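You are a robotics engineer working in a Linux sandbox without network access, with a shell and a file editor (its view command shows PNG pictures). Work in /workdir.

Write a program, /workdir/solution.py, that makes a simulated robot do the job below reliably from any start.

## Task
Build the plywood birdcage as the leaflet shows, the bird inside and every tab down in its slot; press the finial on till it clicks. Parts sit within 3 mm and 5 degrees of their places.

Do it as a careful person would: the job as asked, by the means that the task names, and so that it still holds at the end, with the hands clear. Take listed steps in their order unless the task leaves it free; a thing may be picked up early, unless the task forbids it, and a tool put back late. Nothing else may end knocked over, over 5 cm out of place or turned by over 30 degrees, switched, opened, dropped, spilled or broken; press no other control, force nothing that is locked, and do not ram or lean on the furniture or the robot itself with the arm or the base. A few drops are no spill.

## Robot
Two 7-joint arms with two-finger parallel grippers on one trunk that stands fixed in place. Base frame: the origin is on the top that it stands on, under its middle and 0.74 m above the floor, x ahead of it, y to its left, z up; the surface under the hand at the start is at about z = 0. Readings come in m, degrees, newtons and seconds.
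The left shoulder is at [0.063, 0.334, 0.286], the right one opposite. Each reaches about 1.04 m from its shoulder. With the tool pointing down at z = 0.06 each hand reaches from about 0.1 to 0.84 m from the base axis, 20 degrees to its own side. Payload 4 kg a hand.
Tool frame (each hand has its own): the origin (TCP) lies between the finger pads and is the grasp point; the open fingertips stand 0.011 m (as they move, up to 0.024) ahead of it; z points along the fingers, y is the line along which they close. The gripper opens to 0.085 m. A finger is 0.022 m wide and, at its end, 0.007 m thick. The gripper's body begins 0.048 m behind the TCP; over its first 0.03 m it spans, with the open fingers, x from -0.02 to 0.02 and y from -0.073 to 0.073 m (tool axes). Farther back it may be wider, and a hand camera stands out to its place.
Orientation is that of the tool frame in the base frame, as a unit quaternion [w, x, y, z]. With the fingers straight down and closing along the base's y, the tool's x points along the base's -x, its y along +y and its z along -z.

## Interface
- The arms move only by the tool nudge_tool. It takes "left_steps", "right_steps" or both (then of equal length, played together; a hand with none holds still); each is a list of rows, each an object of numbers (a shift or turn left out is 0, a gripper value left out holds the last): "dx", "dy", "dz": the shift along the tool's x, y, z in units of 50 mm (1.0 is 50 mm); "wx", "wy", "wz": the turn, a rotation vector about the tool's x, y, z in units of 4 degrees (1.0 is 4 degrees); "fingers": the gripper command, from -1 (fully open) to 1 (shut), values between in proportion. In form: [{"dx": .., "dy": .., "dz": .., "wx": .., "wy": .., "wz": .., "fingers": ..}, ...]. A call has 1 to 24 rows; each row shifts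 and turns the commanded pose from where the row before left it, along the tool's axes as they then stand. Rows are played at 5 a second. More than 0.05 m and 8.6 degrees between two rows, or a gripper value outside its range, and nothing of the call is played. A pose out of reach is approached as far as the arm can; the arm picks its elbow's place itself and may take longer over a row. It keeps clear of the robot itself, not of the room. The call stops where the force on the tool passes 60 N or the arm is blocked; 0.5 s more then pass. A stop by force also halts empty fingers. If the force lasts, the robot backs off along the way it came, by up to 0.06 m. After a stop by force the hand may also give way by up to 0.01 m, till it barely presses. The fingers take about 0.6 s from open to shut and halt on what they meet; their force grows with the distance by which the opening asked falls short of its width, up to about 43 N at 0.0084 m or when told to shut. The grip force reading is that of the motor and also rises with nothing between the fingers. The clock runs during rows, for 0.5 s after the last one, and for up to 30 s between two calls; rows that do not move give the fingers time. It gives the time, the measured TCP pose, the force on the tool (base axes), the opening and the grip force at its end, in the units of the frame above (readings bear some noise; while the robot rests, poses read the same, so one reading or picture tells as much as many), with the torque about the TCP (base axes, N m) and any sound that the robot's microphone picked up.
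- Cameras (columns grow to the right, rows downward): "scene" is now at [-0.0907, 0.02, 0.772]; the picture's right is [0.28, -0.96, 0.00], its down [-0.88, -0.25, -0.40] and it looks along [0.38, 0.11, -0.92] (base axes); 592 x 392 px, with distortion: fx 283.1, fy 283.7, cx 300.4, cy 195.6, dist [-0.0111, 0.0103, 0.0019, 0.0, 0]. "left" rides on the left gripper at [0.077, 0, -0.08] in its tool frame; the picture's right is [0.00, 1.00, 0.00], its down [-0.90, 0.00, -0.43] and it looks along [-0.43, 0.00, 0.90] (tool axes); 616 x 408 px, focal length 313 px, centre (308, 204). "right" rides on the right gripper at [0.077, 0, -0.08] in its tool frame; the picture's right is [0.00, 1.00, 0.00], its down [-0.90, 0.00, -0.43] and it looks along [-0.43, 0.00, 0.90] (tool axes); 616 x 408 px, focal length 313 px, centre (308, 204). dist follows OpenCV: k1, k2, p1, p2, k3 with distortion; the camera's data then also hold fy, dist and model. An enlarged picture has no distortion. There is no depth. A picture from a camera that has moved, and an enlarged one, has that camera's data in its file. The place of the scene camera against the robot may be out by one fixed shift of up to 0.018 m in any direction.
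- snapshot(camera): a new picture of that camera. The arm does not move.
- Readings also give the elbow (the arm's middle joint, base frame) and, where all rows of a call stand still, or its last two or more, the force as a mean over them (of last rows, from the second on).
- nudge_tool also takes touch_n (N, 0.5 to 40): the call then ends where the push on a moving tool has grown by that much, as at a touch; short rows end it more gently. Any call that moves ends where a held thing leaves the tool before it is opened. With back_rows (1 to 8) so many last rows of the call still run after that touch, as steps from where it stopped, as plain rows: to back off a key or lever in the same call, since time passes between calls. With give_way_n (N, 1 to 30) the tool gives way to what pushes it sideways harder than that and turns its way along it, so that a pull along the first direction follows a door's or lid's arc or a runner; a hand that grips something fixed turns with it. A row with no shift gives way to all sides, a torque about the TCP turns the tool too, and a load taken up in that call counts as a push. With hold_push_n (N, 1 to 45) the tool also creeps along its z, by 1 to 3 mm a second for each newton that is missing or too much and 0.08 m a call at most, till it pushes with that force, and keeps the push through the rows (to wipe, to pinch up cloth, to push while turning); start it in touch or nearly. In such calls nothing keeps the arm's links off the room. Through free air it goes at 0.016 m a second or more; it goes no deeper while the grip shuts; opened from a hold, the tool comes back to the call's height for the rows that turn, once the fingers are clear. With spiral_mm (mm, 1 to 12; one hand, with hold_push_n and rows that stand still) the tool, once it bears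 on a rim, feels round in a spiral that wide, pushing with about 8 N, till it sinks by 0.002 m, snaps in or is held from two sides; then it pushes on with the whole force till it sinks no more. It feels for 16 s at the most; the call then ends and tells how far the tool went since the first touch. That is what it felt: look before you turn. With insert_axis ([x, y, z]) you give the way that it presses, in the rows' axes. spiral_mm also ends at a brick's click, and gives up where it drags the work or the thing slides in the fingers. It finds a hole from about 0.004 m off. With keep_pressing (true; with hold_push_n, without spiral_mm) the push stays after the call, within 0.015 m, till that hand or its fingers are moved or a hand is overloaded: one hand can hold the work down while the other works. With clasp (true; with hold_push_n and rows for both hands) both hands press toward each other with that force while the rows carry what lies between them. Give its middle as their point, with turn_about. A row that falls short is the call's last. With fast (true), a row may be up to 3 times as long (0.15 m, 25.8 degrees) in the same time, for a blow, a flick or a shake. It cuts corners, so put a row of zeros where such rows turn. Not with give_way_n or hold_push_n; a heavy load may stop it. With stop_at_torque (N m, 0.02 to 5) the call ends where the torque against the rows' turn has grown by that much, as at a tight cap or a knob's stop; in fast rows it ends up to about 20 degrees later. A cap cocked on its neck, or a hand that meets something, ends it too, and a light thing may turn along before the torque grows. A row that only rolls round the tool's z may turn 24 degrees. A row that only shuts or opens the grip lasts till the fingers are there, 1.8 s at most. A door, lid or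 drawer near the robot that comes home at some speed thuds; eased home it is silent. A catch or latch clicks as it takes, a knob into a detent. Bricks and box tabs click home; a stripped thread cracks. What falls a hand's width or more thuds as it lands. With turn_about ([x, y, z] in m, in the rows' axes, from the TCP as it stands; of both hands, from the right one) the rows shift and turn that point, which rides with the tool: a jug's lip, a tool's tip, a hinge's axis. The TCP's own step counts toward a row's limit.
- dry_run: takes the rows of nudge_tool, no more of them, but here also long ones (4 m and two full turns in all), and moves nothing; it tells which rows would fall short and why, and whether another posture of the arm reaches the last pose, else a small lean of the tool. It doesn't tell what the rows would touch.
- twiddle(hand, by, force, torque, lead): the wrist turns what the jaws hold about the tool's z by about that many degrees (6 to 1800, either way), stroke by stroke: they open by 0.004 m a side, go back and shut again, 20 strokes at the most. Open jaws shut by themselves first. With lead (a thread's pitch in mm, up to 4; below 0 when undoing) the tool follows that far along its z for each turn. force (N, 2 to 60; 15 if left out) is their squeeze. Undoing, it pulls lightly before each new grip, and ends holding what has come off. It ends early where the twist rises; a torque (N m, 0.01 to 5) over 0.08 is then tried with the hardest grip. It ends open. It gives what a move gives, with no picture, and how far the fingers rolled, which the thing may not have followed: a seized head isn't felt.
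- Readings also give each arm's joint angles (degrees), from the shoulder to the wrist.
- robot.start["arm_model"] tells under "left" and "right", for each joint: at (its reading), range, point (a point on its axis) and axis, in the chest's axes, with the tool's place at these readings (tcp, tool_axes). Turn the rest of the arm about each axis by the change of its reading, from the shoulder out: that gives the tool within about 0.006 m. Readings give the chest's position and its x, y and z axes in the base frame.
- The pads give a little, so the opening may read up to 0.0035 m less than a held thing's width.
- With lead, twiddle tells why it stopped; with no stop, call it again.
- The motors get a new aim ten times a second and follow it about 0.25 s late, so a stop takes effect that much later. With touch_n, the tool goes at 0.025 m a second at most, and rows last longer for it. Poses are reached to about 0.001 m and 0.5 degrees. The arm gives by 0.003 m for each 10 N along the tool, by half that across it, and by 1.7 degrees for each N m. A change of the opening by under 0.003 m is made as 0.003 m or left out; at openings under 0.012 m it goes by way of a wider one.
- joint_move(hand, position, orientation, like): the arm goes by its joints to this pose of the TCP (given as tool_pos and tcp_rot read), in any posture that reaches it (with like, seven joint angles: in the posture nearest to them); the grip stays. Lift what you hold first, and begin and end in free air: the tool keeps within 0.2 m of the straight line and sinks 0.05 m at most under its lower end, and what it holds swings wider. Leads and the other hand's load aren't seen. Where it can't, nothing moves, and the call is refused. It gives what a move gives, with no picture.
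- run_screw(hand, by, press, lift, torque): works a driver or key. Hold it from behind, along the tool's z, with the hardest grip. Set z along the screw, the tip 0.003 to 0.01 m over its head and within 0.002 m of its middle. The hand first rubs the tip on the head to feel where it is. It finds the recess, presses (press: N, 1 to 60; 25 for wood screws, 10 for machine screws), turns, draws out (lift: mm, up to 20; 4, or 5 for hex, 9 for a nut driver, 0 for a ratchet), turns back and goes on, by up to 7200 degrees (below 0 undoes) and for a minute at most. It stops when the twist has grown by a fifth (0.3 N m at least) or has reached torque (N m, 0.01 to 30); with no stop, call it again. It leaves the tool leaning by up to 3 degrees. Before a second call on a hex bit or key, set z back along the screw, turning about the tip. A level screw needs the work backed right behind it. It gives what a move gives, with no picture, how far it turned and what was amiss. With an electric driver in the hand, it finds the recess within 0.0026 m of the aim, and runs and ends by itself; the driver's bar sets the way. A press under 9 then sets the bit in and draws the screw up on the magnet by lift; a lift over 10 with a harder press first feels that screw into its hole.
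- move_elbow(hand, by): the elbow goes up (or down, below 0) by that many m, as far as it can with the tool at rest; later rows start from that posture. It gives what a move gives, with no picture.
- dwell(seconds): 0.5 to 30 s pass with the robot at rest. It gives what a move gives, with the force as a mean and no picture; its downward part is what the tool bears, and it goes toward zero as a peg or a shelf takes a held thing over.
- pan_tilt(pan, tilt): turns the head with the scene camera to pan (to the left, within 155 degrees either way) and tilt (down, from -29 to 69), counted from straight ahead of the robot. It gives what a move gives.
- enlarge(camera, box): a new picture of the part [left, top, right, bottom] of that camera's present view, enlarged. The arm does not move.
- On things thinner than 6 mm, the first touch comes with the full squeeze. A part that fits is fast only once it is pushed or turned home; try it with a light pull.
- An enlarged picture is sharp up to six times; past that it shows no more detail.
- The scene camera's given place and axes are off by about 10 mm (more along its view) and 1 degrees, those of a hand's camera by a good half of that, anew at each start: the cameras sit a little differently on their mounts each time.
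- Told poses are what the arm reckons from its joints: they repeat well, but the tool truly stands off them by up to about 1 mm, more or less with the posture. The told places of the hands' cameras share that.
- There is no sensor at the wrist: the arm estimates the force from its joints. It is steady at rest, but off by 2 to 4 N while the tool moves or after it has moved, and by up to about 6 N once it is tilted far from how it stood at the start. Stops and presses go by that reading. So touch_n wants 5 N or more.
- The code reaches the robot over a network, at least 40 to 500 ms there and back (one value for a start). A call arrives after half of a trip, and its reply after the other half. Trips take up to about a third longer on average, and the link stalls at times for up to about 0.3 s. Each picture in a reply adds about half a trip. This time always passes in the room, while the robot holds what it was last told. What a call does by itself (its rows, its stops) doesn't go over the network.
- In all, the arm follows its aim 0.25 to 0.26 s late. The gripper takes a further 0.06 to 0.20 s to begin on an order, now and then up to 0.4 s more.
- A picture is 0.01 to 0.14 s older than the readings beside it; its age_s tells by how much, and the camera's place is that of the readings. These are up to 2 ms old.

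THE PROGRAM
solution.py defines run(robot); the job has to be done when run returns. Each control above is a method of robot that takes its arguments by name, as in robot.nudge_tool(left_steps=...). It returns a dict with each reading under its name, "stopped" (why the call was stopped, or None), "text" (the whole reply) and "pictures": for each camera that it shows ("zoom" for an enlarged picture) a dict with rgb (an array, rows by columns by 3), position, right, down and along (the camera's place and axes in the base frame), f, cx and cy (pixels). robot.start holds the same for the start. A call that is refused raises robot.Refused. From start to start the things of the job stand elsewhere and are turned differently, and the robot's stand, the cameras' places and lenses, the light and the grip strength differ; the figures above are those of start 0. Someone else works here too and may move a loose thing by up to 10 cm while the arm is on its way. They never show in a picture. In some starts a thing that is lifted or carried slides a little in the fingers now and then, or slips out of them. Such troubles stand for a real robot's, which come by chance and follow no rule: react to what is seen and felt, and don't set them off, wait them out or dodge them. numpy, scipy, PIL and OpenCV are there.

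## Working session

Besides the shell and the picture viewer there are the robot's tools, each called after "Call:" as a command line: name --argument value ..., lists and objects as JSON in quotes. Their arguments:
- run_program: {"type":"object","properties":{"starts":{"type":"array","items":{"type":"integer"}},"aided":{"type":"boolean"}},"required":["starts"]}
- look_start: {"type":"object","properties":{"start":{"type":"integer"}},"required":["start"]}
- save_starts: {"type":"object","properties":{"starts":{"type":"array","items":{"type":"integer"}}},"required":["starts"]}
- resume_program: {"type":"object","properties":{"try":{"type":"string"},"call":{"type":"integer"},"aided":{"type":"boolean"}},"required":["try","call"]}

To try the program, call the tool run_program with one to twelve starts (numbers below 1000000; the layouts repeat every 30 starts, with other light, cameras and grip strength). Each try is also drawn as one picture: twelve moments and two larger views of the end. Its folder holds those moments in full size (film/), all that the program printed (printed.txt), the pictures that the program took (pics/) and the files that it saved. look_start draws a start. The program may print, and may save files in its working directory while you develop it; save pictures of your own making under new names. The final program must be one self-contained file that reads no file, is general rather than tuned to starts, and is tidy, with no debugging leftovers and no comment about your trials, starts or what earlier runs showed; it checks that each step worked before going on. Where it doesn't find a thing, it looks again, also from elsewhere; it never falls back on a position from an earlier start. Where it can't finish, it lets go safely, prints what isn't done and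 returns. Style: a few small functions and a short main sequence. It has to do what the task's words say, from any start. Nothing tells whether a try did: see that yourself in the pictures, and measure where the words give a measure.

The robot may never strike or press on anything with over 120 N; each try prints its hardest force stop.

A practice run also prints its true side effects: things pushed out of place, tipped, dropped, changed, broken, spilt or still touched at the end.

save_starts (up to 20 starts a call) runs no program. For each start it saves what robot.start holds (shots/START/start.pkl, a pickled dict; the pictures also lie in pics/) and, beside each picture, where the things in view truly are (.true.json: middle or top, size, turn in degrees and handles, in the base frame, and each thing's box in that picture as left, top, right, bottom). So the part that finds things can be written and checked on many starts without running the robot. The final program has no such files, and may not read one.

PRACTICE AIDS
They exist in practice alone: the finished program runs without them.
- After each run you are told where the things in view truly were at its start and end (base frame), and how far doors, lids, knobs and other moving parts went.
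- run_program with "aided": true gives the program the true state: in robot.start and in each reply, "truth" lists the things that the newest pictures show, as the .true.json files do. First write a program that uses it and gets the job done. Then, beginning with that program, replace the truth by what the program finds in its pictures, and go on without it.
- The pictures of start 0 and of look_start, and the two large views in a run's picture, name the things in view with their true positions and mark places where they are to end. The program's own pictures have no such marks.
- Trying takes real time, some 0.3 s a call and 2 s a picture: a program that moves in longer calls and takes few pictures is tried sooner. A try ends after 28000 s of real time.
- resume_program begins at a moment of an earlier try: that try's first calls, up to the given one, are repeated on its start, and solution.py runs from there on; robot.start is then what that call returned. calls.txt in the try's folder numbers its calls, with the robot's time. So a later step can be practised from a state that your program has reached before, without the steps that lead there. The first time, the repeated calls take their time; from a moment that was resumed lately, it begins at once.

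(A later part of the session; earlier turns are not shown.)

```bash
cd /workdir/dev; cat s3.py
```

```text
# ---------------------------------------------------------------- finding things

REGION = np.array([(x, y, 0) for x in (0.08, 0.66) for y in (-0.42, 0.48)])     # where the hands can work
BASES = ("board", "stand", "plinth")


def patches(pic, mask, z):
    """The patches of a mask as rectangles at the level z: pose (long side along y) and area."""
    for contour in cv2.findContours(mask.astype(np.uint8), cv2.RETR_EXTERNAL, cv2.CHAIN_APPROX_NONE)[0]:
        middle, (w, h), angle = cv2.minAreaRect(pic.on_plane(contour[:, 0], z)[:, :2].astype(np.float32))
        yield shift(*middle) @ turn(z=angle + 90 * (w > h)), w * h


def likeness(pic, things, thing):
    """How well the picture shows wood and teal where the thing, with its load, has them: -1 to 1."""
    colour, _, number, firsts = render(pic, things)
    own = np.array([False] + [t.rides_on(thing) for t in things])[np.searchsorted(firsts, number, "right")]
    agreement = np.clip(pic.tint(0, 2) / 0.1, -1, 1) * np.sign(colour[..., 0] - colour[..., 2])
    return agreement[own].sum() / max(1, own.sum())


def best_of(thing, guesses, judge, least=0.0):
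    """Puts the thing at each guess, lets `judge` improve and rate it, and keeps the best. Returns its
    rating; if none reaches `least`, the thing stays where it was and the rating is 0."""
    best = 0.0, thing.pose
    for guess in guesses:
        thing.pose = guess
        rating = judge()
        if rating > max(best[0], least):
            best = rating, thing.pose
    rating, thing.pose = best
    return rating


def lookouts(cell):
    """Ways to take a picture of the table: the scene camera, then the hands' cameras from above."""
    yield cell.overview
    for x, y, yaw in ((0.42, 0.12, 180), (0.42, -0.14, 180), (0.28, 0.12, 0), (0.28, -0.14, 0)):
        hand = cell.hands[y < 0]
        cell.use(hand)
        hand.travel(shift(x, y, 0.32) @ turn(z=yaw) @ DOWN)
        yield hand.look


def find(cell, thing, spot):
    if not any(spot(cell, look, thing) for look in lookouts(cell)):
        raise Trouble(f"the {thing.name} was not found")


def spot_base(cell, look, base):
    """Whether the plinth, the stand or the board shows anywhere in a view of the table."""
    def judge():
        scan(pic, cell.things, base, spread(35, 35, rz=45 if base.name == "plinth" else 12), 5 * MM)
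        return scan(pic, cell.things, base, spread(5, 5, rz=4), 2 * MM) * likeness(pic, cell.things, base)
    pic = look(REGION)
    wood = cv2.morphologyEx((np.abs(pic.tint(0, 2)) > 0.14).astype(np.uint8), cv2.MORPH_OPEN, np.ones((5, 5)))
    area, before = np.prod((base.shape.high - base.shape.low)[:2]), level(base.pose)
    places = [T for T, size in patches(pic, wood, 0.015) if 0.7 * area < size]
    if base.name == "plinth":
        guesses = [T @ turn(z=90 * round(heading((inv(T) @ before)[:, 0]) / 90)) for T in places]
    else:
        guesses = [T @ turn(z=a) for T in places for a in (0, 180)]
    return best_of(base, [before] + guesses, judge, 0.3) > 0


def locate(cell, pic, base, span, wanted=None):
    """Finds a base that stands within `span` of where it was believed. Returns the share of its edges found."""
    def judge():
        scan(pic, cell.things, base, spread(6, 6, rz=3), 1.2 * MM, wanted=wanted)
        return fit(pic, cell.things, base, spread(3, 3, 0.3, 0.03, 0.03, 2), 2.5 * MM, wanted=wanted)
    guesses = [level(base.pose)]
    if span > 10 * MM:
        base.pose = guesses[0]
        scan(pic, cell.things, base, spread(span / MM, span / MM, rz=20), 5 * MM, wanted=wanted)
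        guesses, base.pose = guesses + [base.pose], guesses[0]
    return best_of(base, guesses, judge, 0.45)


def viewpoint(hand, place, wrist, offset):
    """A pose with the fingers down, so far from a place in its own frame, and the wrist rolled by about so much."""
    poses = [shift(*place) @ turn(z=yaw) @ DOWN @ shift(*offset) for yaw in range(0, 360, 10)]
    angles, margin = hand.arm.solve(poses)
    return poses[(np.abs(angles[:, 6] - wrist * DEG) + 10 * (margin < 3 * DEG)).argmin()]


def calibrate(cell, hand, plinth):
    """Works out where the hand's camera really sits, from views of the plinth from all round."""
    def misfit(x):
        true = shift(*x[6:8]) @ level(plinth.pose) @ turn(z=x[8] / DEG)
        errors = [amount(inv(true @ shift(z=0.018)) @ told @ motion(x[:6]) @ seen @ shift(z=0.018)) for told, seen in views]
        return np.r_[(errors / spread(1, 1, 1, 0.4, 0.4, 0.4)).ravel(), x[:6] / spread(40, 40, 40, 8, 8, 8)]
    views = []
    cell.use(hand)
    hand.travel(viewpoint(hand, plinth.pose[:3, 3], -135, (0.025, 0, -TRAVEL_HEIGHT)))
    locate(cell, hand.look(), plinth, 0.11)
    for wrist, aside in product((-135, -45, 45, 135), (-0.06, 0.06)):
        hand.travel(viewpoint(hand, plinth.pose[:3, 3], wrist, (0.025, aside, -0.17)), 0.17)
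        pic = hand.look(plinth.extent(20 * MM))
        scan(pic, cell.things, plinth, spread(25, 25, 15, rz=3), 3 * MM)
        if min(fit(pic, cell.things, plinth, spread(20, 20, 20, 2, 2, 2), reach) for reach in (5 * MM, 2 * MM)) > 0.5:
            views.append((pic.pose, inv(pic.pose) @ plinth.pose))
        plinth.pose = level(plinth.pose)
    if len(views) < 6:
        raise Trouble(f"the {hand.side} camera lost sight of the plinth")
    result = least_squares(misfit, np.zeros(9), x_scale=MM)
    if np.abs(result.fun).max() > 2:
        raise Trouble(f"the {hand.side} camera's views of the plinth disagree")
    hand.mount = hand.mount @ motion(result.x[:6])
    plinth.pose = shift(*result.x[6:8]) @ plinth.pose @ turn(z=result.x[8] / DEG)


def align_overview(cell, plinth):
    """Shifts the scene camera so that it shows the plinth where the hands found it."""
    true = plinth.pose
    if not spot_base(cell, cell.overview, plinth) or norm((true - plinth.pose)[:3, 3]) > 0.05:
        raise Trouble("the scene camera and the hands disagree about the plinth")
    change = shift(*(true - plinth.pose)[:3, 3])
    for name in BASES:
        cell.named(name).pose = change @ cell.named(name).pose
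    cell.correction, plinth.pose = change @ cell.correction, true


def map_clutter(cell, pic):
    """Maps whatever else stands on the table: for each place, how far it lies inside such a thing (below 0: outside)."""
    def largest(mask):
        labels = cv2.connectedComponents(mask.astype(np.uint8), connectivity=4)[1]
        return labels == np.bincount(labels[mask > 0]).argmax()
    shade = np.log(cv2.GaussianBlur(pic.rgb.mean(2), (0, 0), 1) + 10)
    table = largest(cv2.erode((np.hypot(*np.gradient(shade)) < 0.018).astype(np.uint8), np.ones((3, 3))))
    known = cv2.dilate(((render(pic, cell.things)[1] > 0) | (pic.yellow > 0.5)).astype(np.uint8), np.ones((9, 9)))
    free = largest(cv2.dilate(table | known, np.ones((7, 7)))).astype(np.uint8)
    axes = np.arange(0, 0.75, 3 * MM), np.arange(-0.5, 0.55, 3 * MM)
    places = np.dstack(np.meshgrid(*axes, [0], indexing="ij"))
    free = sample(free, pic.pixels(apply(inv(pic.pose), places)), cv2.INTER_NEAREST)
    depth = (distance_transform_edt(1 - free) - distance_transform_edt(free)) * 3 * MM
    cell.clutter = RegularGridInterpolator(axes, depth, bounds_error=False, fill_value=-1)


def ground(cell, place):
    """The height of the table, or of the flat top that lies over it at this place."""
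    tops = [thing for thing in map(cell.named, ("roof frame", *BASES)) if thing.base is not None or thing.name in BASES]
    return max([0.0] + [apply(top.pose, top.shape.high)[2] for top in tops
                        if (np.abs(apply(inv(top.pose), place)[:2]) < top.shape.high[:2]).all()])


def resting(tilt, height):
    """The finial over the origin, with its axis tilted and the middle of its weight that many millimetres up."""
    return shift(z=height * MM) @ turn(y=tilt) @ shift(z=-0.011)


LYING = resting(102, 8.8)
FINIAL_RESTS = [LYING, resting(90, 9), resting(0, 11), resting(180, 17)]


def under(cell, finial):
    """The frame on the ground in which the finial rests."""
    place = apply(finial.pose, np.array([0, 0, 0.011]))
    return shift(*place[:2], ground(cell, place)) @ turn(z=heading(finial.pose[:, 1]) - 90)


def yellow_places(cell, pic):
    """Where something small and yellow rests. The leaflet's drawings of the finial count as clutter."""
    found = [np.r_[T[:2, 3], z] for z in (0, 0.016, 0.114) for T, size in patches(pic, pic.yellow > 0.5, z + 0.01)
             if 120e-6 < size < 1200e-6]
    return [place for place in found if abs(ground(cell, place) - place[2]) < 4 * MM and cell.clutter(place[:2]) < 0.011
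            and (place.clip(REGION[0], REGION[-1]) == place)[:2].all()]


def locate_finial(cell, pic, finial, span):
    """Finds the loose finial within `span` of where it was believed. Returns how well its outline covers the yellow."""
    def judge():
        scan(pic, [finial], finial, spread(6, 6, rz=23 * (abs(finial.pose[2, 2]) < 0.5)), 0.8 * MM, under(cell, finial))
        fit(pic, [finial], finial, spread(3, 3, 0.1, 0, 0.3, 10), 1.5 * MM, under(cell, finial))
        drawn = render(pic, [finial])[1] > 0
        seen = np.isin(labels, labels[drawn & (labels > 0)])
        return (drawn & seen).sum() / max(1, (drawn | seen).sum())
    labels, here = cv2.connectedComponents((pic.yellow > 0.5).astype(np.uint8))[1], under(cell, finial)
    guesses = [here @ rest for rest in FINIAL_RESTS if abs(rest[2, 2] - finial.pose[2, 2]) < 0.5]
    if span > 10 * MM:
        rests = [turn(z=yaw) @ LYING for yaw in range(0, 360, 45)] + FINIAL_RESTS[2:]
        guesses = [shift(*place[:2], ground(cell, place)) @ rest
                   for place in yellow_places(cell, pic) if norm(place[:2] - here[:2, 3]) < span for rest in rests]
    return best_of(finial, guesses, judge, 0.55)


def spot_finial(cell, look, finial):
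    """Whether the finial rests anywhere in a view of the table."""
    before = finial.pose
    for place in sorted(yellow_places(cell, look(REGION)), key=lambda place: norm(place - cell.named("plinth").middle)):
        finial.pose = shift(*place) @ LYING
        if locate_finial(cell, look(finial.extent(0.03)), finial, 0.025):
            return True
    finial.pose = before
    return False


def lying(part, tilts=((0, 0),), step=15):
    """Poses in which the part rests over the origin: at these tilts from lying flat, and turned every way."""
    if part.name == "finial":
        return [turn(z=yaw) @ LYING for yaw in range(0, 360, step)]
    flat = (np.eye(4) if part.name == "roof frame" else inv(UPRIGHT)) @ shift(*-(part.shape.low + part.shape.high) / 2)
    poses = [turn(z=yaw) @ turn(*tilt) @ turn(y=face) @ flat
             for yaw, tilt, face in product(range(0, 360, step), tilts, (0, 180) if part.name == "bird" else (0,))]
    return [shift(z=-apply(T, part.shape.point)[:, 2].min()) @ T for T in poses]


def locate_fallen(cell, pic, part, span):
    """Finds a fallen part within `span` of where it was believed. Returns the share of its edges found."""
    def judge():
        if scan(pic, [part], part, spread(span / MM, span / MM, rz=7), max(span / 10, 1.2 * MM), shift(*part.middle)) < 0.3:
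            return 0.0
        for reach in (span / 6, 2 * MM):
            share = fit(pic, [part], part, spread(1, 1, 0.7, 0.7, 0.7, 1) * span / (3 * MM), reach, shift(*part.middle))
        return share * (apply(part.pose, part.shape.point)[:, 2].min() > -5 * MM)
    if span < 10 * MM:
        return best_of(part, [part.pose], judge, 0.35)
    place = shift(*part.middle[:2], max(ground(cell, part.middle), 0.014) - 0.005)
    for angles, least in (((0, 18), 0.6), ((0, 18, 38, 55, 70, 85), 0.5)):
        tilts = {tilt for a in angles for tilt in ((a, 0), (-a, 0), (0, a), (0, -a))}
        share = best_of(part, [place @ rest for rest in lying(part, tilts)], judge, least)
        if share:
            return share
    return 0.0


def changes(cell, job):
    """Where the scene camera shows something new since the job began, the likeliest place first."""
    pic = cell.overview(REGION)
    new = np.abs(cv2.GaussianBlur(pic.rgb - job.before.rgb, (0, 0), 1)).max(2) > 0.15 * pic.grey.mean()
    new &= cv2.dilate(render(pic, [job.home])[1], np.ones((7, 7))) == 0
    new = cv2.morphologyEx(cv2.erode(new.astype(np.uint8), np.ones((2, 2))), cv2.MORPH_CLOSE, np.ones((7, 7)))
    found = [(size, T[:3, 3]) for T, size in patches(pic, new, 0.015) if size > 200e-6]
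    return [place for _, place in sorted(found, key=lambda patch: -patch[0])
            if min(norm(place[:2] - hand.arm.point[1, :2]) for hand in cell.hands) > 0.16]


def look_down(cell, part):
    """A hand's picture from above of where the part is believed to be."""
    hand = cell.hands[int(part.middle[1] < 0)]
    cell.use(hand)
    hand.travel(viewpoint(hand, part.middle * (1, 1, 0), 0, (0.02, 0, -TRAVEL_HEIGHT)))
    return hand.look(part.extent(0.035) if part.name == "finial" else part.middle + 0.085 * np.c_[box(2, 2), np.zeros(4)])


def search(cell, job):
    """Finds a loose part, and notes if it has dropped into its seat or back into its home."""
    part = job.part
    if part.name == "finial":
        find(cell, part, spot_finial)
        return locate_finial(cell, look_down(cell, part), part, 0.03)
    berths = [job.home] + [Thing(part.name, job.base, seat) for seat in job.seats]
    for place in [*changes(cell, job)[:3], berths[1].middle, (berths[1].middle + job.home.middle) / 2, job.home.middle]:
        part.pose = shift(*place - part.middle) @ part.pose
        if locate_fallen(cell, look_down(cell, part), part, 0.03):
            for berth in berths:
                if norm(berth.middle - part.middle) < 5 * MM and abs(berth.pose[:3, 0] @ part.pose[:3, 0]) > 0.99:
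                    return part.put(berth.base, berth.pose)
            return
    part.put(job.home.base, job.home.pose)
    raise Trouble(f"the {part.name} was not found")


def sight(cell, hand, thing, span, wanted=None):
    """Looks for a thing that is not held, with whatever it stands on. Returns the picture."""
    pic, root = hand.look(None if span > 10 * MM else thing.extent(30 * MM)), thing.root
    if not (locate(cell, pic, root, span, wanted) if root.name in BASES else
            (locate_finial if root.name == "finial" else locate_fallen)(cell, pic, root, span)):
        raise Trouble(f"the {root.name} is not where it was")
    return pic


# ---------------------------------------------------------------- choosing a grip

@dataclass
class Handling:
    """How a kind of part is held and put in. Lengths are in millimetres, in the part's frame."""
    grips: list                 # tool poses, the best first
    width: float                # between the fingers
    turns: tuple                # degrees about the upright by which the seated part may be turned
    pegs: list                  # the points that enter the seat first
    play: tuple                 # how far they may be off, along x and y
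    depth: float                # how far the part then sinks
    clear: float                # the height at which it is clear of its seat
< truncated lines 286-427 >
...------------------------ handling the parts

def grasp(job):
    """Goes the last way down to the part, grips it and lifts it a little."""
    hand, part, grip = job.hand, job.part, job.grip
    hand.move(part.pose @ grip, step=8 * MM, touch_n=8)
    if hand.off(part.pose @ grip) > 3.5 * MM:
        raise Trouble(f"the fingers did not get down to the {part.name}")
    hand.fingers(0)
    if not -3.5 < hand.gap / MM - job.how.width < 1.5:
        raise Trouble(f"the {part.name} was missed")
    part.put(hand.tool, hand.pose @ motion(amount(inv(hand.pose) @ part.pose @ grip) * [1, 0, 1, 0, 1, 0]) @ inv(grip))
    hand.go(shift(z=0.04) @ hand.pose, step=8 * MM)


def see_slide(cell, job):
    """Looks how far the held finial has slid down in the fingers. Returns whether it has stayed nearly as it was taken."""
    pic = job.hand.look(job.part.extent(12 * MM))
    return scan(pic, cell.things, job.part, spread(z=10), 0.5 * MM, shift(*job.part.pose[:3, 3])) > 0.6 and job.slid < 3 * MM


def pick(cell, job):
    """Looks at the part from high up and from close by, and takes it."""
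    hand, part, grip = job.hand, job.part, job.grip
    cell.use(hand)
    hand.fingers(job.opening)
    hand.travel(raised(part.pose @ grip))
    sight(cell, hand, part, 0.12)
    if merit(cell, job, hand, [part.pose @ grip])[0] < -0.25:
        raise Trouble(f"the {part.name} has been moved")
    hand.travel(raised(part.pose @ grip))
    hand.go(shift(z=0.045) @ part.pose @ grip)
    pic = sight(cell, hand, part, 6 * MM)
    if part.base:
        scan(pic, cell.things, part, spread(5, 5, rz=5) if part.name == "roof frame" else spread(rx=3, ry=2), 0.8 * MM)
        if fit(pic, cell.things, part, spread(0.5, 0.5, 0.3, 0.5, 0.5, 0.5), 1.5 * MM) < 0.4:
            part.put(job.home.base, job.home.pose)
            raise Trouble(f"the {part.name} is not in its place")
    else:
        job.home.pose = part.pose
    hand.go(shift(z=0.04) @ part.pose @ grip, within=1.2 * MM)
    grasp(job)
    if part.name == "finial" and not see_slide(cell, job):
        set_down(job, None, job.home.pose, 0.025)
        job.tried.pop()
        raise Trouble("the finial has slid in the fingers")


def set_down(job, base, pose, above=0.065):
    """Lowers the held part till it rests on a flat top, at about this pose, and opens the fingers."""
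    hand, goal = job.hand, pose @ job.grip
    hand.go(shift(z=above) @ goal, step=0.02, touch_n=10)
    hand.move(shift(z=-0.003) @ goal, step=2.5 * MM, touch_n=8)
    hand.fingers(job.opening)
    job.part.put(base, pose)


def lay_elsewhere(cell, job):
    """Lays the finial on the board in such a way that a hand can take it as it has to be held."""
    board, finial = cell.named("board"), job.part
    for y, yaw in product((0.092, 0.035), range(0, 360, 30)):
        move = Job(finial, board, shift(0, y, board.shape.high[2]) @ turn(z=yaw) @ LYING, [], LAYING)
        if max([option[0] for option in options(cell, job, move.goal())], default=0) > 0.6 and plan(cell, move):
            job.hand = move.hand
            pick(cell, move)
            move.hand.travel(raised(move.goal() @ move.grip))
            set_down(move, None, move.goal(), 0.03)
            move.hand.go(raised(move.hand.pose), step=0.02)
            return find(cell, finial, spot_finial)


def lower(job, height, force):
    """Lets the held part straight down till it touches, at most to 6 mm under `height`. Returns
    its height over its seat, in millimetres."""
    def now():
        return (job.part.pose - job.goal())[2, 3] / MM
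    job.hand.move(shift(z=(height - 6 - now()) * MM) @ job.hand.pose, step=2.5 * MM, touch_n=force)
    return now()


def feel_slide(job):
    """Sets the held part down beside its seat, to feel how far it has slid in the fingers."""
    part, height = job.part, job.how.beside[2]
    job.hand.go(job.beside(job.how.clear + 28) @ inv(part.local), step=0.02, touch_n=10)
    slide = lower(job, height, 7) - height - 0.5
    if slide < -5:
        raise Trouble(f"the {part.name} met nothing beside its seat")
    part.pose = shift(z=-slide * MM) @ part.pose


def regrip(cell, job):
    """Lets the part that rests beside its seat right itself between the open fingers, and takes it afresh."""
    job.hand.fingers(0.012)
    job.part.put(job.base, job.beside(job.how.beside[2]))
    scan(job.hand.look(job.part.extent(15 * MM)), cell.things, job.part, spread(x=4), 0.4 * MM)
    grasp(job)


def sight_seat(cell, job):
    """Measures the seat in a picture that shows the part as well. Returns the picture."""
    pic = job.hand.look(np.vstack([thing.extent(10 * MM) for thing in (job.part, *job.guide)]))
    if not locate(cell, pic, job.base.root, 5 * MM, job.guide):
        raise Trouble(f"the {job.base.root.name} is not where it was")
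    return pic


def measure_plate(cell, job, afresh):
    """Measures the seat, and how the part hangs in the fingers. One that is held off its middle turns as it slides."""
    hand, part = job.hand, job.part
    feel_slide(job)
    lopsided = abs(apply(job.grip, np.array([0, 0, 0.012]))[0]) > 3 * MM
    if job.how.stands and (afresh or lopsided and job.slid > 2.2 * MM):
        regrip(cell, job)
        feel_slide(job)
    hand.go(shift(z=0.012) @ hand.pose, job.over(job.how.clear + 12) @ job.aside(job.grip), step=0.02)
    pic, frame = sight_seat(cell, job), shift(*(hand.pose - part.pose)[:3, 3]) @ part.pose
    if job.how.stands:      # seen on edge, it shows only how it sits across the fingers
        fit(pic, cell.things, part, spread(y=0.2, rx=0.2, rz=0.2), 0.8 * MM, frame)
    else:
        scan(pic, cell.things, part, spread(3, ry=3), 0.4 * MM, frame)
        fit(pic, cell.things, part, spread(0.5, 0.2, 0.05, 0.2, 0.5, 0.2), 0.8 * MM, frame)


def measure_finial(cell, job, afresh):
    """Measures the spike and the finial. A level hand first stands the finial on a corner of the
    roof, where it rights itself, and takes it again from there."""
    hand, part, roof = job.hand, job.part, cell.named("roof frame")
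    if is_level(hand.pose):
        ways = [roof.pose[:3, :3] @ apply(turn(z=a), np.array(job.how.beside) * MM) for a in (0, 90, 180, 270)]
        set_down(job, roof, shift(*min(ways, key=lambda way: way @ hand.pose[:3, 2])) @ job.goal())
    else:
        hand.go(job.over(30), step=0.02)
    pic = sight_seat(cell, job)
    fit(pic, cell.things, roof.root, spread(3, 3, 3, 0.5, 0.5, 1), 1.5 * MM, job.base.pose, job.guide)
    fit(pic, cell.things, job.base, spread(0.2, 0.1), 1 * MM)
    if not job.held:
        if scan(pic, cell.things, part, spread(10, 4), 0.5 * MM) < 0.5:
            part.put(None, part.pose)
            raise Trouble("the finial does not stand on the roof")
        fit(pic, cell.things, part, spread(1, 1), 0.8 * MM)
        grasp(job)
        hand.go(shift(z=0.04) @ hand.pose, step=0.02)
    see_slide(cell, job)


def settle(job, height, offset):
    """Brings the held part's pegs over their seat. The arm moves in steps of about a millimetre, so
    this tries neighbouring steps till one is near enough."""
    hand, pegs, play = job.hand, np.array(job.how.pegs) * MM, np.array(job.how.play) * MM
    goal = job.goal(height) @ shift(*np.array(offset) * MM)
    for k in range(14):
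        error = inv(goal) @ job.part.pose
        miss, twist = apply(error, pegs) - pegs, amount(error)[3:]
        if (np.abs(miss[:, :2]) < play * (1 + 0.12 * k)).all() and abs(miss[:, 2].mean()) < 1.2 * MM and norm(twist) < 0.8 * DEG:
            return
        back = np.r_[-miss.mean(0), -twist * (np.abs(twist) > 0.3 * DEG)]
        if norm(back[:3]) < 1.2 * MM:
            back[:3] = 0.7 * back[:3] + np.r_[0.6 * play * (np.cos(2.4 * k), np.sin(2.4 * k)), 0]
        about = goal @ shift(*pegs.mean(0) + miss.mean(0))
        if hand.move(about @ motion(back) @ inv(about) @ hand.pose, step=5 * MM, touch_n=6):
            return


def insert(cell, job):
    """Carries the held part to its seat, lines it up and lets it down; where it misses, it tries close by."""
    hand, how, aside = job.hand, job.how, job.aside(job.grip)
    cell.use(hand)
    hand.travel(raised(job.over(0) @ aside))
    if is_level(hand.pose):
        hand.go(job.over(how.clear + 25) @ aside, step=0.02)
    before = job.goal()
    sight(cell, hand, job.base, 0.12)
    if norm((job.goal() - before)[:3, 3]) > 0.01:
        hand.travel(raised(job.over(0) @ aside))
    for k, offset in enumerate([(0, 0), (0, 0), (0, 0), (0, 1), (0, -1), (1.2, 0), (-1.2, 0), (2.2, 0), (-2.2, 0)]):
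        (measure_finial if job.part.name == "finial" else measure_plate)(cell, job, afresh=k in (2, 5))
        hand.go(job.over(how.clear + 8), step=0.02)
        for height in sorted({how.clear, how.depth}, reverse=True):
            settle(job, height + 4, offset)
        if any(lower(job, 0, force) < how.proud for force in (7, 12)):
            hand.fingers(job.opening)
            job.part.put(job.base, job.goal())
            return hand.go(shift(z=0.05) @ hand.pose, step=0.02)
        hand.go(shift(z=(how.clear + 5) * MM) @ hand.pose, step=5 * MM)
    raise Trouble(f"the {job.part.name} does not go in")


def press(cell, job):
    """Presses the finial down with the side of the shut fingers till it clicks."""
    hand, above = job.hand, job.goal(38) @ job.grip @ shift(z=0.006)
    for force in (15, 22, 30):
        if not cell.clicked:
            hand.fingers(0)
            hand.go(above, step=0.02, touch_n=10)
            hand.move(shift(z=-0.02) @ above, step=2.5 * MM, touch_n=force)
            hand.go(above, step=0.02)
    hand.fingers(job.opening)


def sits_right(cell, job):
    """Looks from aside whether the part sits in its seat as it should."""
    hand, part, start = job.hand, job.part, job.goal(70) @ job.grip
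    views = [start @ shift(0, 0, -0.1)] if is_level(start) else [start @ shift(y=y) for y in (-0.07, 0.07)]
    hand.go(start, views[hand.arm.solve(views)[1].argmax()])
    pic, part.pose = hand.look(np.vstack([job.base.extent(8 * MM), part.extent(12 * MM)])), job.goal()
    locate(cell, pic, part.root, 4 * MM, [t for t in cell.things if t.rides_on(job.base) and t is not part])
    scan(pic, cell.things, part, spread(z=job.how.depth), 0.5 * MM)
    share = fit(pic, cell.things, part, spread(0.3, 0.2, 1, 0.7, 0.7, 3 if part.name == "bird" else 0.3), 1.5 * MM)
    error = amount(inv(job.goal()) @ part.pose)
    seated = share > 0.35 and abs(error[2]) < 2 * MM and norm(error[3:]) < 3.5 * DEG
    if seated:
        part.pose = job.goal()
    return seated


def finish(cell, job):
    """Presses the part home if it is the finial. Returns whether the job is done."""
    if job.part.name == "finial":
        press(cell, job)
    return sits_right(cell, job) and (cell.clicked or job.part.name != "finial")


def put_in(cell, job):
    """Takes a job on from wherever it stands."""
    part = job.part
    if part.base is job.base:
        cell.use(job.hand)
        job.hand.travel(raised(job.goal() @ job.grip @ job.aside(job.grip)))
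        sight(cell, job.hand, job.base, 0.12)
        if finish(cell, job):
            return
    if not job.held:
        if part.base is None:
            find(cell, part, spot_finial)
            if not options(cell, job, part.pose):
                lay_elsewhere(cell, job)
        if not plan(cell, job):
            raise Trouble(f"no hand can take the {part.name} and put it in")
        pick(cell, job)
    cell.clicked = False
    insert(cell, job)
    if not finish(cell, job):
        raise Trouble(f"the {part.name} does not sit right")


def regroup(cell, job):
    """After a step has failed: sees to the grip, gets the hands out of the way and finds the bases afresh."""
    hand = cell.working
    if job and job.held:
        hand.fingers(0)
        if hand.gap / MM < job.how.width - 3.2:
            at_seat = job.part.name != "finial" and hand.off(job.goal() @ job.grip) < 0.025
            job.part.put(*((job.base, job.goal()) if at_seat else (job.home.base, job.home.pose)))
    if job and not job.held:
        hand.fingers(max(hand.gap, job.opening))
    hand.go(raised(hand.pose), step=0.02)
    pic = cell.overview(REGION)
    for name in BASES:
        locate(cell, pic, cell.named(name), 0.12)


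def persist(cell, step, *arguments, job=None):
    """Does a step, in several attempts if need be."""
    for attempt in range(12):
        try:
            if attempt:
                regroup(cell, job)
            return step(cell, *arguments)
        except Trouble as trouble:
            print(f"Setback: {trouble}.")
    raise Trouble("too many setbacks")


def withdraw(cell, jobs):
    """Sets down whatever is held, and parks the hands."""
    for job in jobs:
        if job.held:
            job.hand.travel(raised(job.home.pose @ job.grip))
            set_down(job, job.home.base, job.home.pose)
    for hand in cell.hands:
        hand.park()


# ---------------------------------------------------------------- the job

def unpack(cell):
    """Sets up the models of the kit as it comes. Returns the leaflet's steps."""
    board, stand, plinth = (cell.add(name, None, shift(x=-1) @ turn(z=-90)) for name in BASES)
    walls = [cell.add("side" if k else "door", stand, shift(0, -0.09 + 0.06 * k, 0.018)) for k in range(4)]
    bird, roof, slotted, spiked = (cell.add(name, board, shift(*np.array(place) * MM)) for name, place in (
        ("bird", (-25, 7.5, 14)), ("roof frame", (0, -82.5, 22)),
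        ("slotted arch", (0, 62.5, 14)), ("spiked arch", (0, 122.5, 14))))
    return [Job(bird, plinth, shift(z=0.018), [plinth]),
            *(Job(wall, plinth, turn(z=a) @ shift(0, -0.042, 0.018), [plinth]) for wall, a in zip(walls, (0, 90, 270, 180))),
            Job(roof, plinth, shift(z=0.108), walls),
            Job(slotted, roof, shift(z=0.006), [roof]),
            Job(spiked, roof, shift(z=0.006) @ turn(z=90), [roof]),
            Job(cell.add("finial", None, shift(x=-1)), spiked, shift(z=0.048), [roof, slotted, spiked])]


def survey(cell):
    """Finds the kit, and gets the three cameras to agree with the arms."""
    plinth = cell.named("plinth")
    for hand in cell.hands:
        persist(cell, lambda _: hand.swing(PARKED))
    for name in BASES:
        persist(cell, find, cell.named(name), spot_base)
    for hand in cell.hands:
        persist(cell, calibrate, hand, plinth)
    persist(cell, align_overview, plinth)
    map_clutter(cell, cell.overview(REGION))


def run(robot):
    cell = Cell(robot)
    jobs = unpack(cell)
    try:
        survey(cell)
        while jobs:
            persist(cell, put_in, jobs[0], job=jobs[0])
            print(f"The {jobs.pop(0).part.name} is in.")
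    except Trouble as trouble:
        print(f"Stopped: {trouble}. Not done: {', '.join(job.part.name for job in jobs)}.")
    try:
        withdraw(cell, jobs)
    except Trouble as trouble:
        print(f"The hands could not be withdrawn: {trouble}.")
```

```bash
cd /workdir/dev; sed -n 274,432p s3.py
```

```text
# ---------------------------------------------------------------- choosing a grip

@dataclass
class Handling:
    """How a kind of part is held and put in. Lengths are in millimetres, in the part's frame."""
    grips: list                 # tool poses, the best first
    width: float                # between the fingers
    turns: tuple                # degrees about the upright by which the seated part may be turned
    pegs: list                  # the points that enter the seat first
    play: tuple                 # how far they may be off, along x and y
    depth: float                # how far the part then sinks
    clear: float                # the height at which it is clear of its seat
    beside: tuple               # a place beside the seat where it comes to rest
    aside: tuple = (0, 0, 0)    # where the tool goes, in its own frame, to see the seat past the part
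    proud: float = 2.2          # how far it may stand proud of its seat when it is let go
    stands: bool = False        # whether it stands on a flat top between open fingers


def pinches(places, leans):
    return [shift(x * MM, 0, z * MM) @ turn(y=lean) @ turn(z=flip) @ DOWN
            for lean in leans for x, z in places for flip in (0, 180)]


TIP = fingertip(0.018)
WALL = Handling(pinches([(0, 87)], (0, 12, -12)) + pinches([(0, 87), (20, 87), (-20, 87)], (24, -24, 36, -36)),
                4, (0, 180), [(-21, 0, -13), (21, 0, -13)], (0.6, 0.45), 13, 13, (6, 6, 13), stands=True)
ARCH = Handling(pinches([(0, 52)], (0, 12, -12)),
                4, (0, 180), [(-41.5, 0, -5), (41.5, 0, -5)], (0.6, 0.35), 5, 5, (0, 8, 5), stands=True)
HANDLING = {
    "bird": Handling(pinches([(0, 58)], (0, 12, -12)), 6, (0,), [(0, 0, -9)], (0.4, 0.4), 9, 9, (6, 6, 9)),
    "door": WALL,
    "side": WALL,
    "roof frame": Handling([turn(z=a) @ shift(0, 0.04, 0.0185) @ turn(z=flip) @ DOWN
                            for a in (0, 90, 180, 270) for flip in (0, 180)], 28, (0, 180),
                           np.c_[np.vstack(fourfold(np.array([(20, 42)]))), np.zeros(4)], (0.4, 0.4), 7, 7, (6, 6, 7), (0, 110, 0)),
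    "slotted arch": ARCH,
    "spiked arch": replace(ARCH, grips=pinches([(18, 46), (-18, 46)], (0,)), clear=20, beside=(0, 42, 5)),
    "finial": Handling([shift(z=0.013) @ turn(y=90 + pitch) @ turn(z=180) @ shift(z=deep * MM - TIP)
                        for pitch, deep in ((-8, 7), (0, 5.6), (8, 4))]
                       + [shift(z=TIP + 0.001) @ turn(z=a) @ DOWN for a in range(0, 360, 45)], 18, range(0, 360, 10),
                       [(0, 0, 0)], (0.4, 0.4), 9, 9, (41, 41, -48), (0, 0, -110), proud=5),
}
LOW_PINCHES = [inv(LYING) @ shift(-0.0045, 0, height * MM) @ turn(x=roll, y=lean) @ shift(-0.011 * lean / 40)
               @ turn(z=flip) @ DOWN @ shift(z=-TIP)
               for lean, roll, height in ((0, 0, 1), (-12, 0, 2.7), (20, 0, 3), (-20, 0, 3), (0, 10, 5), (0, -10, 5),
                                          (40, 0, 1), (-40, 0, 1)) for flip in (0, 180)]
LAYING = replace(HANDLING["finial"], turns=(0, 90, 180, 270), aside=(0, 0, 0),     # the finial, only to lay it elsewhere
                 grips=LOW_PINCHES + [turn(z=a) @ grip for a in (90, 180, 270) for grip in LOW_PINCHES[-2:]])


@dataclass
class Job:
    """A part, its seat on another, and the way chosen to put it there."""
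    part: Thing
    base: Thing
    seat: np.ndarray
    guide: list                 # the things by which the seat is sighted
    how: Handling = None
    hand: Hand = None
    grip: np.ndarray = None
    tried: list = field(default_factory=list)

    def __post_init__(self):
        self.how = self.how or HANDLING[self.part.name]
        self.opening = (self.how.width + 14) * MM
        self.home = Thing(self.part.name, self.part.base, self.part.local)

    @property
    def held(self):
        return self.hand is not None and self.part.base is self.hand.tool

    @property
    def slid(self):
        """How far the held part has slid in the fingers."""
        return norm((self.part.local @ self.grip)[:3, 3])

    def goal(self, height=0.0):
        """The part's pose so many millimetres over its seat."""
        return shift(z=height * MM) @ self.base.pose @ self.seat

    def over(self, height):
        """The tool's pose that holds the part there."""
        return self.goal(height) @ inv(self.part.local)

    def beside(self, height):
        """The part's pose at that height, a little outside its seat."""
        x, y, _ = np.array(self.how.beside) * MM
        return self.goal(height) @ shift(x, -y if inv(self.seat)[1, 3] > 0 else y)

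    def aside(self, grip):
        """The tool's way aside; across the fingers it leads to the side where the part sticks out."""
        x, y, z = np.array(self.how.aside) * MM
        return shift(x, y * np.sign(inv(grip)[1, 3]), z)


def hand_balls(gap):
    """Balls (x, y, z, radius) in the tool's frame that fill the fingers, the body, the camera and the wrist."""
    g, tip = gap / 2 / MM, fingertip(gap) / MM
    finger = [(x, g + 3.5, tip - z, 3.5) for x in (-7.5, 0, 7.5) for z in (3.5, 10)]
    finger += [(0, g + 7, tip - 18, 10), (0, g + 11, tip - 34, 13), (0, g + 20, tip - 55, 17), (0, 50, -63, 22)]
    half = finger + [(0, 20, -63, 22), (77, 28, -88, 23)]
    wrist = [(77, 0, -88, 23)] + [(0, 0, z, 48) for z in range(-115, -330, -40)]
    return np.array(half + [(x, -y, z, r) for x, y, z, r in half] + wrist) * MM


def room(cell, job, poses):
    """For each tool pose, the least distance of the hand's balls from other things, in radii."""
    balls = hand_balls(job.opening)
    centres = np.array([apply(T, balls[:, :3]) for T in poses])
    columns = [np.zeros(2)] + [hand.arm.point[1, :2] for hand in cell.hands]
    distance = np.min([centres[..., 2]] + [norm(centres[..., :2] - column, axis=2) - 0.075 for column in columns], 0)
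    for thing in cell.things[len(cell.hands):]:
        local, shape = apply(inv(thing.pose), centres), thing.shape
        if thing.name in BASES:
            distance = np.minimum(distance, norm(local - local.clip(shape.low, shape.high), axis=2))
        elif thing is not job.part:
            distance = np.minimum(distance, shape.tree.query(local, distance_upper_bound=0.08)[0])
    if job.part.name == "finial":      # the clutter is taken to be no steeper than a leaning leaflet
        depth = cell.clutter(centres[..., :2])
        above = np.maximum(-depth, (centres[..., 2] - 0.016 - 1.3 * depth) / np.hypot(1, 1.3))
        distance = np.minimum(distance, np.maximum(above, (0.9 if job.how is LAYING else 0) * balls[:, 3]))
    return (distance / balls[:, 3]).min(1)


def merit(cell, job, hand, poses, aside=np.eye(4)):
    """How well a hand reaches each tool pose and the way there: 1 at best, below 0 where it can't."""
    way = [change(T) for T in (*poses, *np.array(poses) @ aside) for change in (np.copy, raised)]
    reach = hand.arm.solve(way)[1].reshape(2, -1, 2).min((0, 2))
    return np.minimum(np.minimum((reach - 3 * DEG) / (15 * DEG), (room(cell, job, poses) - 0.85) / 0.3), 1)


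def options(cell, job, pose):
    """Ways to take the part from this pose to its seat, as (rating, hand, number of the grip, turn of the seat)."""
    grips, found = job.how.grips, []
    for hand in cell.hands:
        for k, taking in enumerate(merit(cell, job, hand, [pose @ grip for grip in grips])):
            if taking > 0:
                placing = merit(cell, job, hand, [job.goal() @ turn(z=a) @ grips[k] for a in job.how.turns], job.aside(grips[k]))
                bonus = 0.1 * (hand is cell.working) - 0.1 * np.sqrt(k) - 0.15 * job.tried.count((hand, k))
                found += [(min(taking, m) + 0.1 * m + bonus, hand, k, a) for a, m in zip(job.how.turns, placing) if m > 0]
    return found


def plan(cell, job):
    """Chooses the hand, the grip and the turn of the seat. Returns whether there is any that will do."""
    found = options(cell, job, job.part.pose)
    if found:
        _, job.hand, k, a = max(found, key=lambda option: option[0])
        job.grip, job.seat = job.how.grips[k], job.seat @ turn(z=a)
        job.tried.append((job.hand, k))
    return bool(found)


# ---------------------------------------------------------------- handling the parts

def grasp(job):
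    """Goes the last way down to the part, grips it and lifts it a little."""
    hand, part, grip = job.hand, job.part, job.grip
    hand.move(part.pose @ grip, step=8 * MM, touch_n=8)
```

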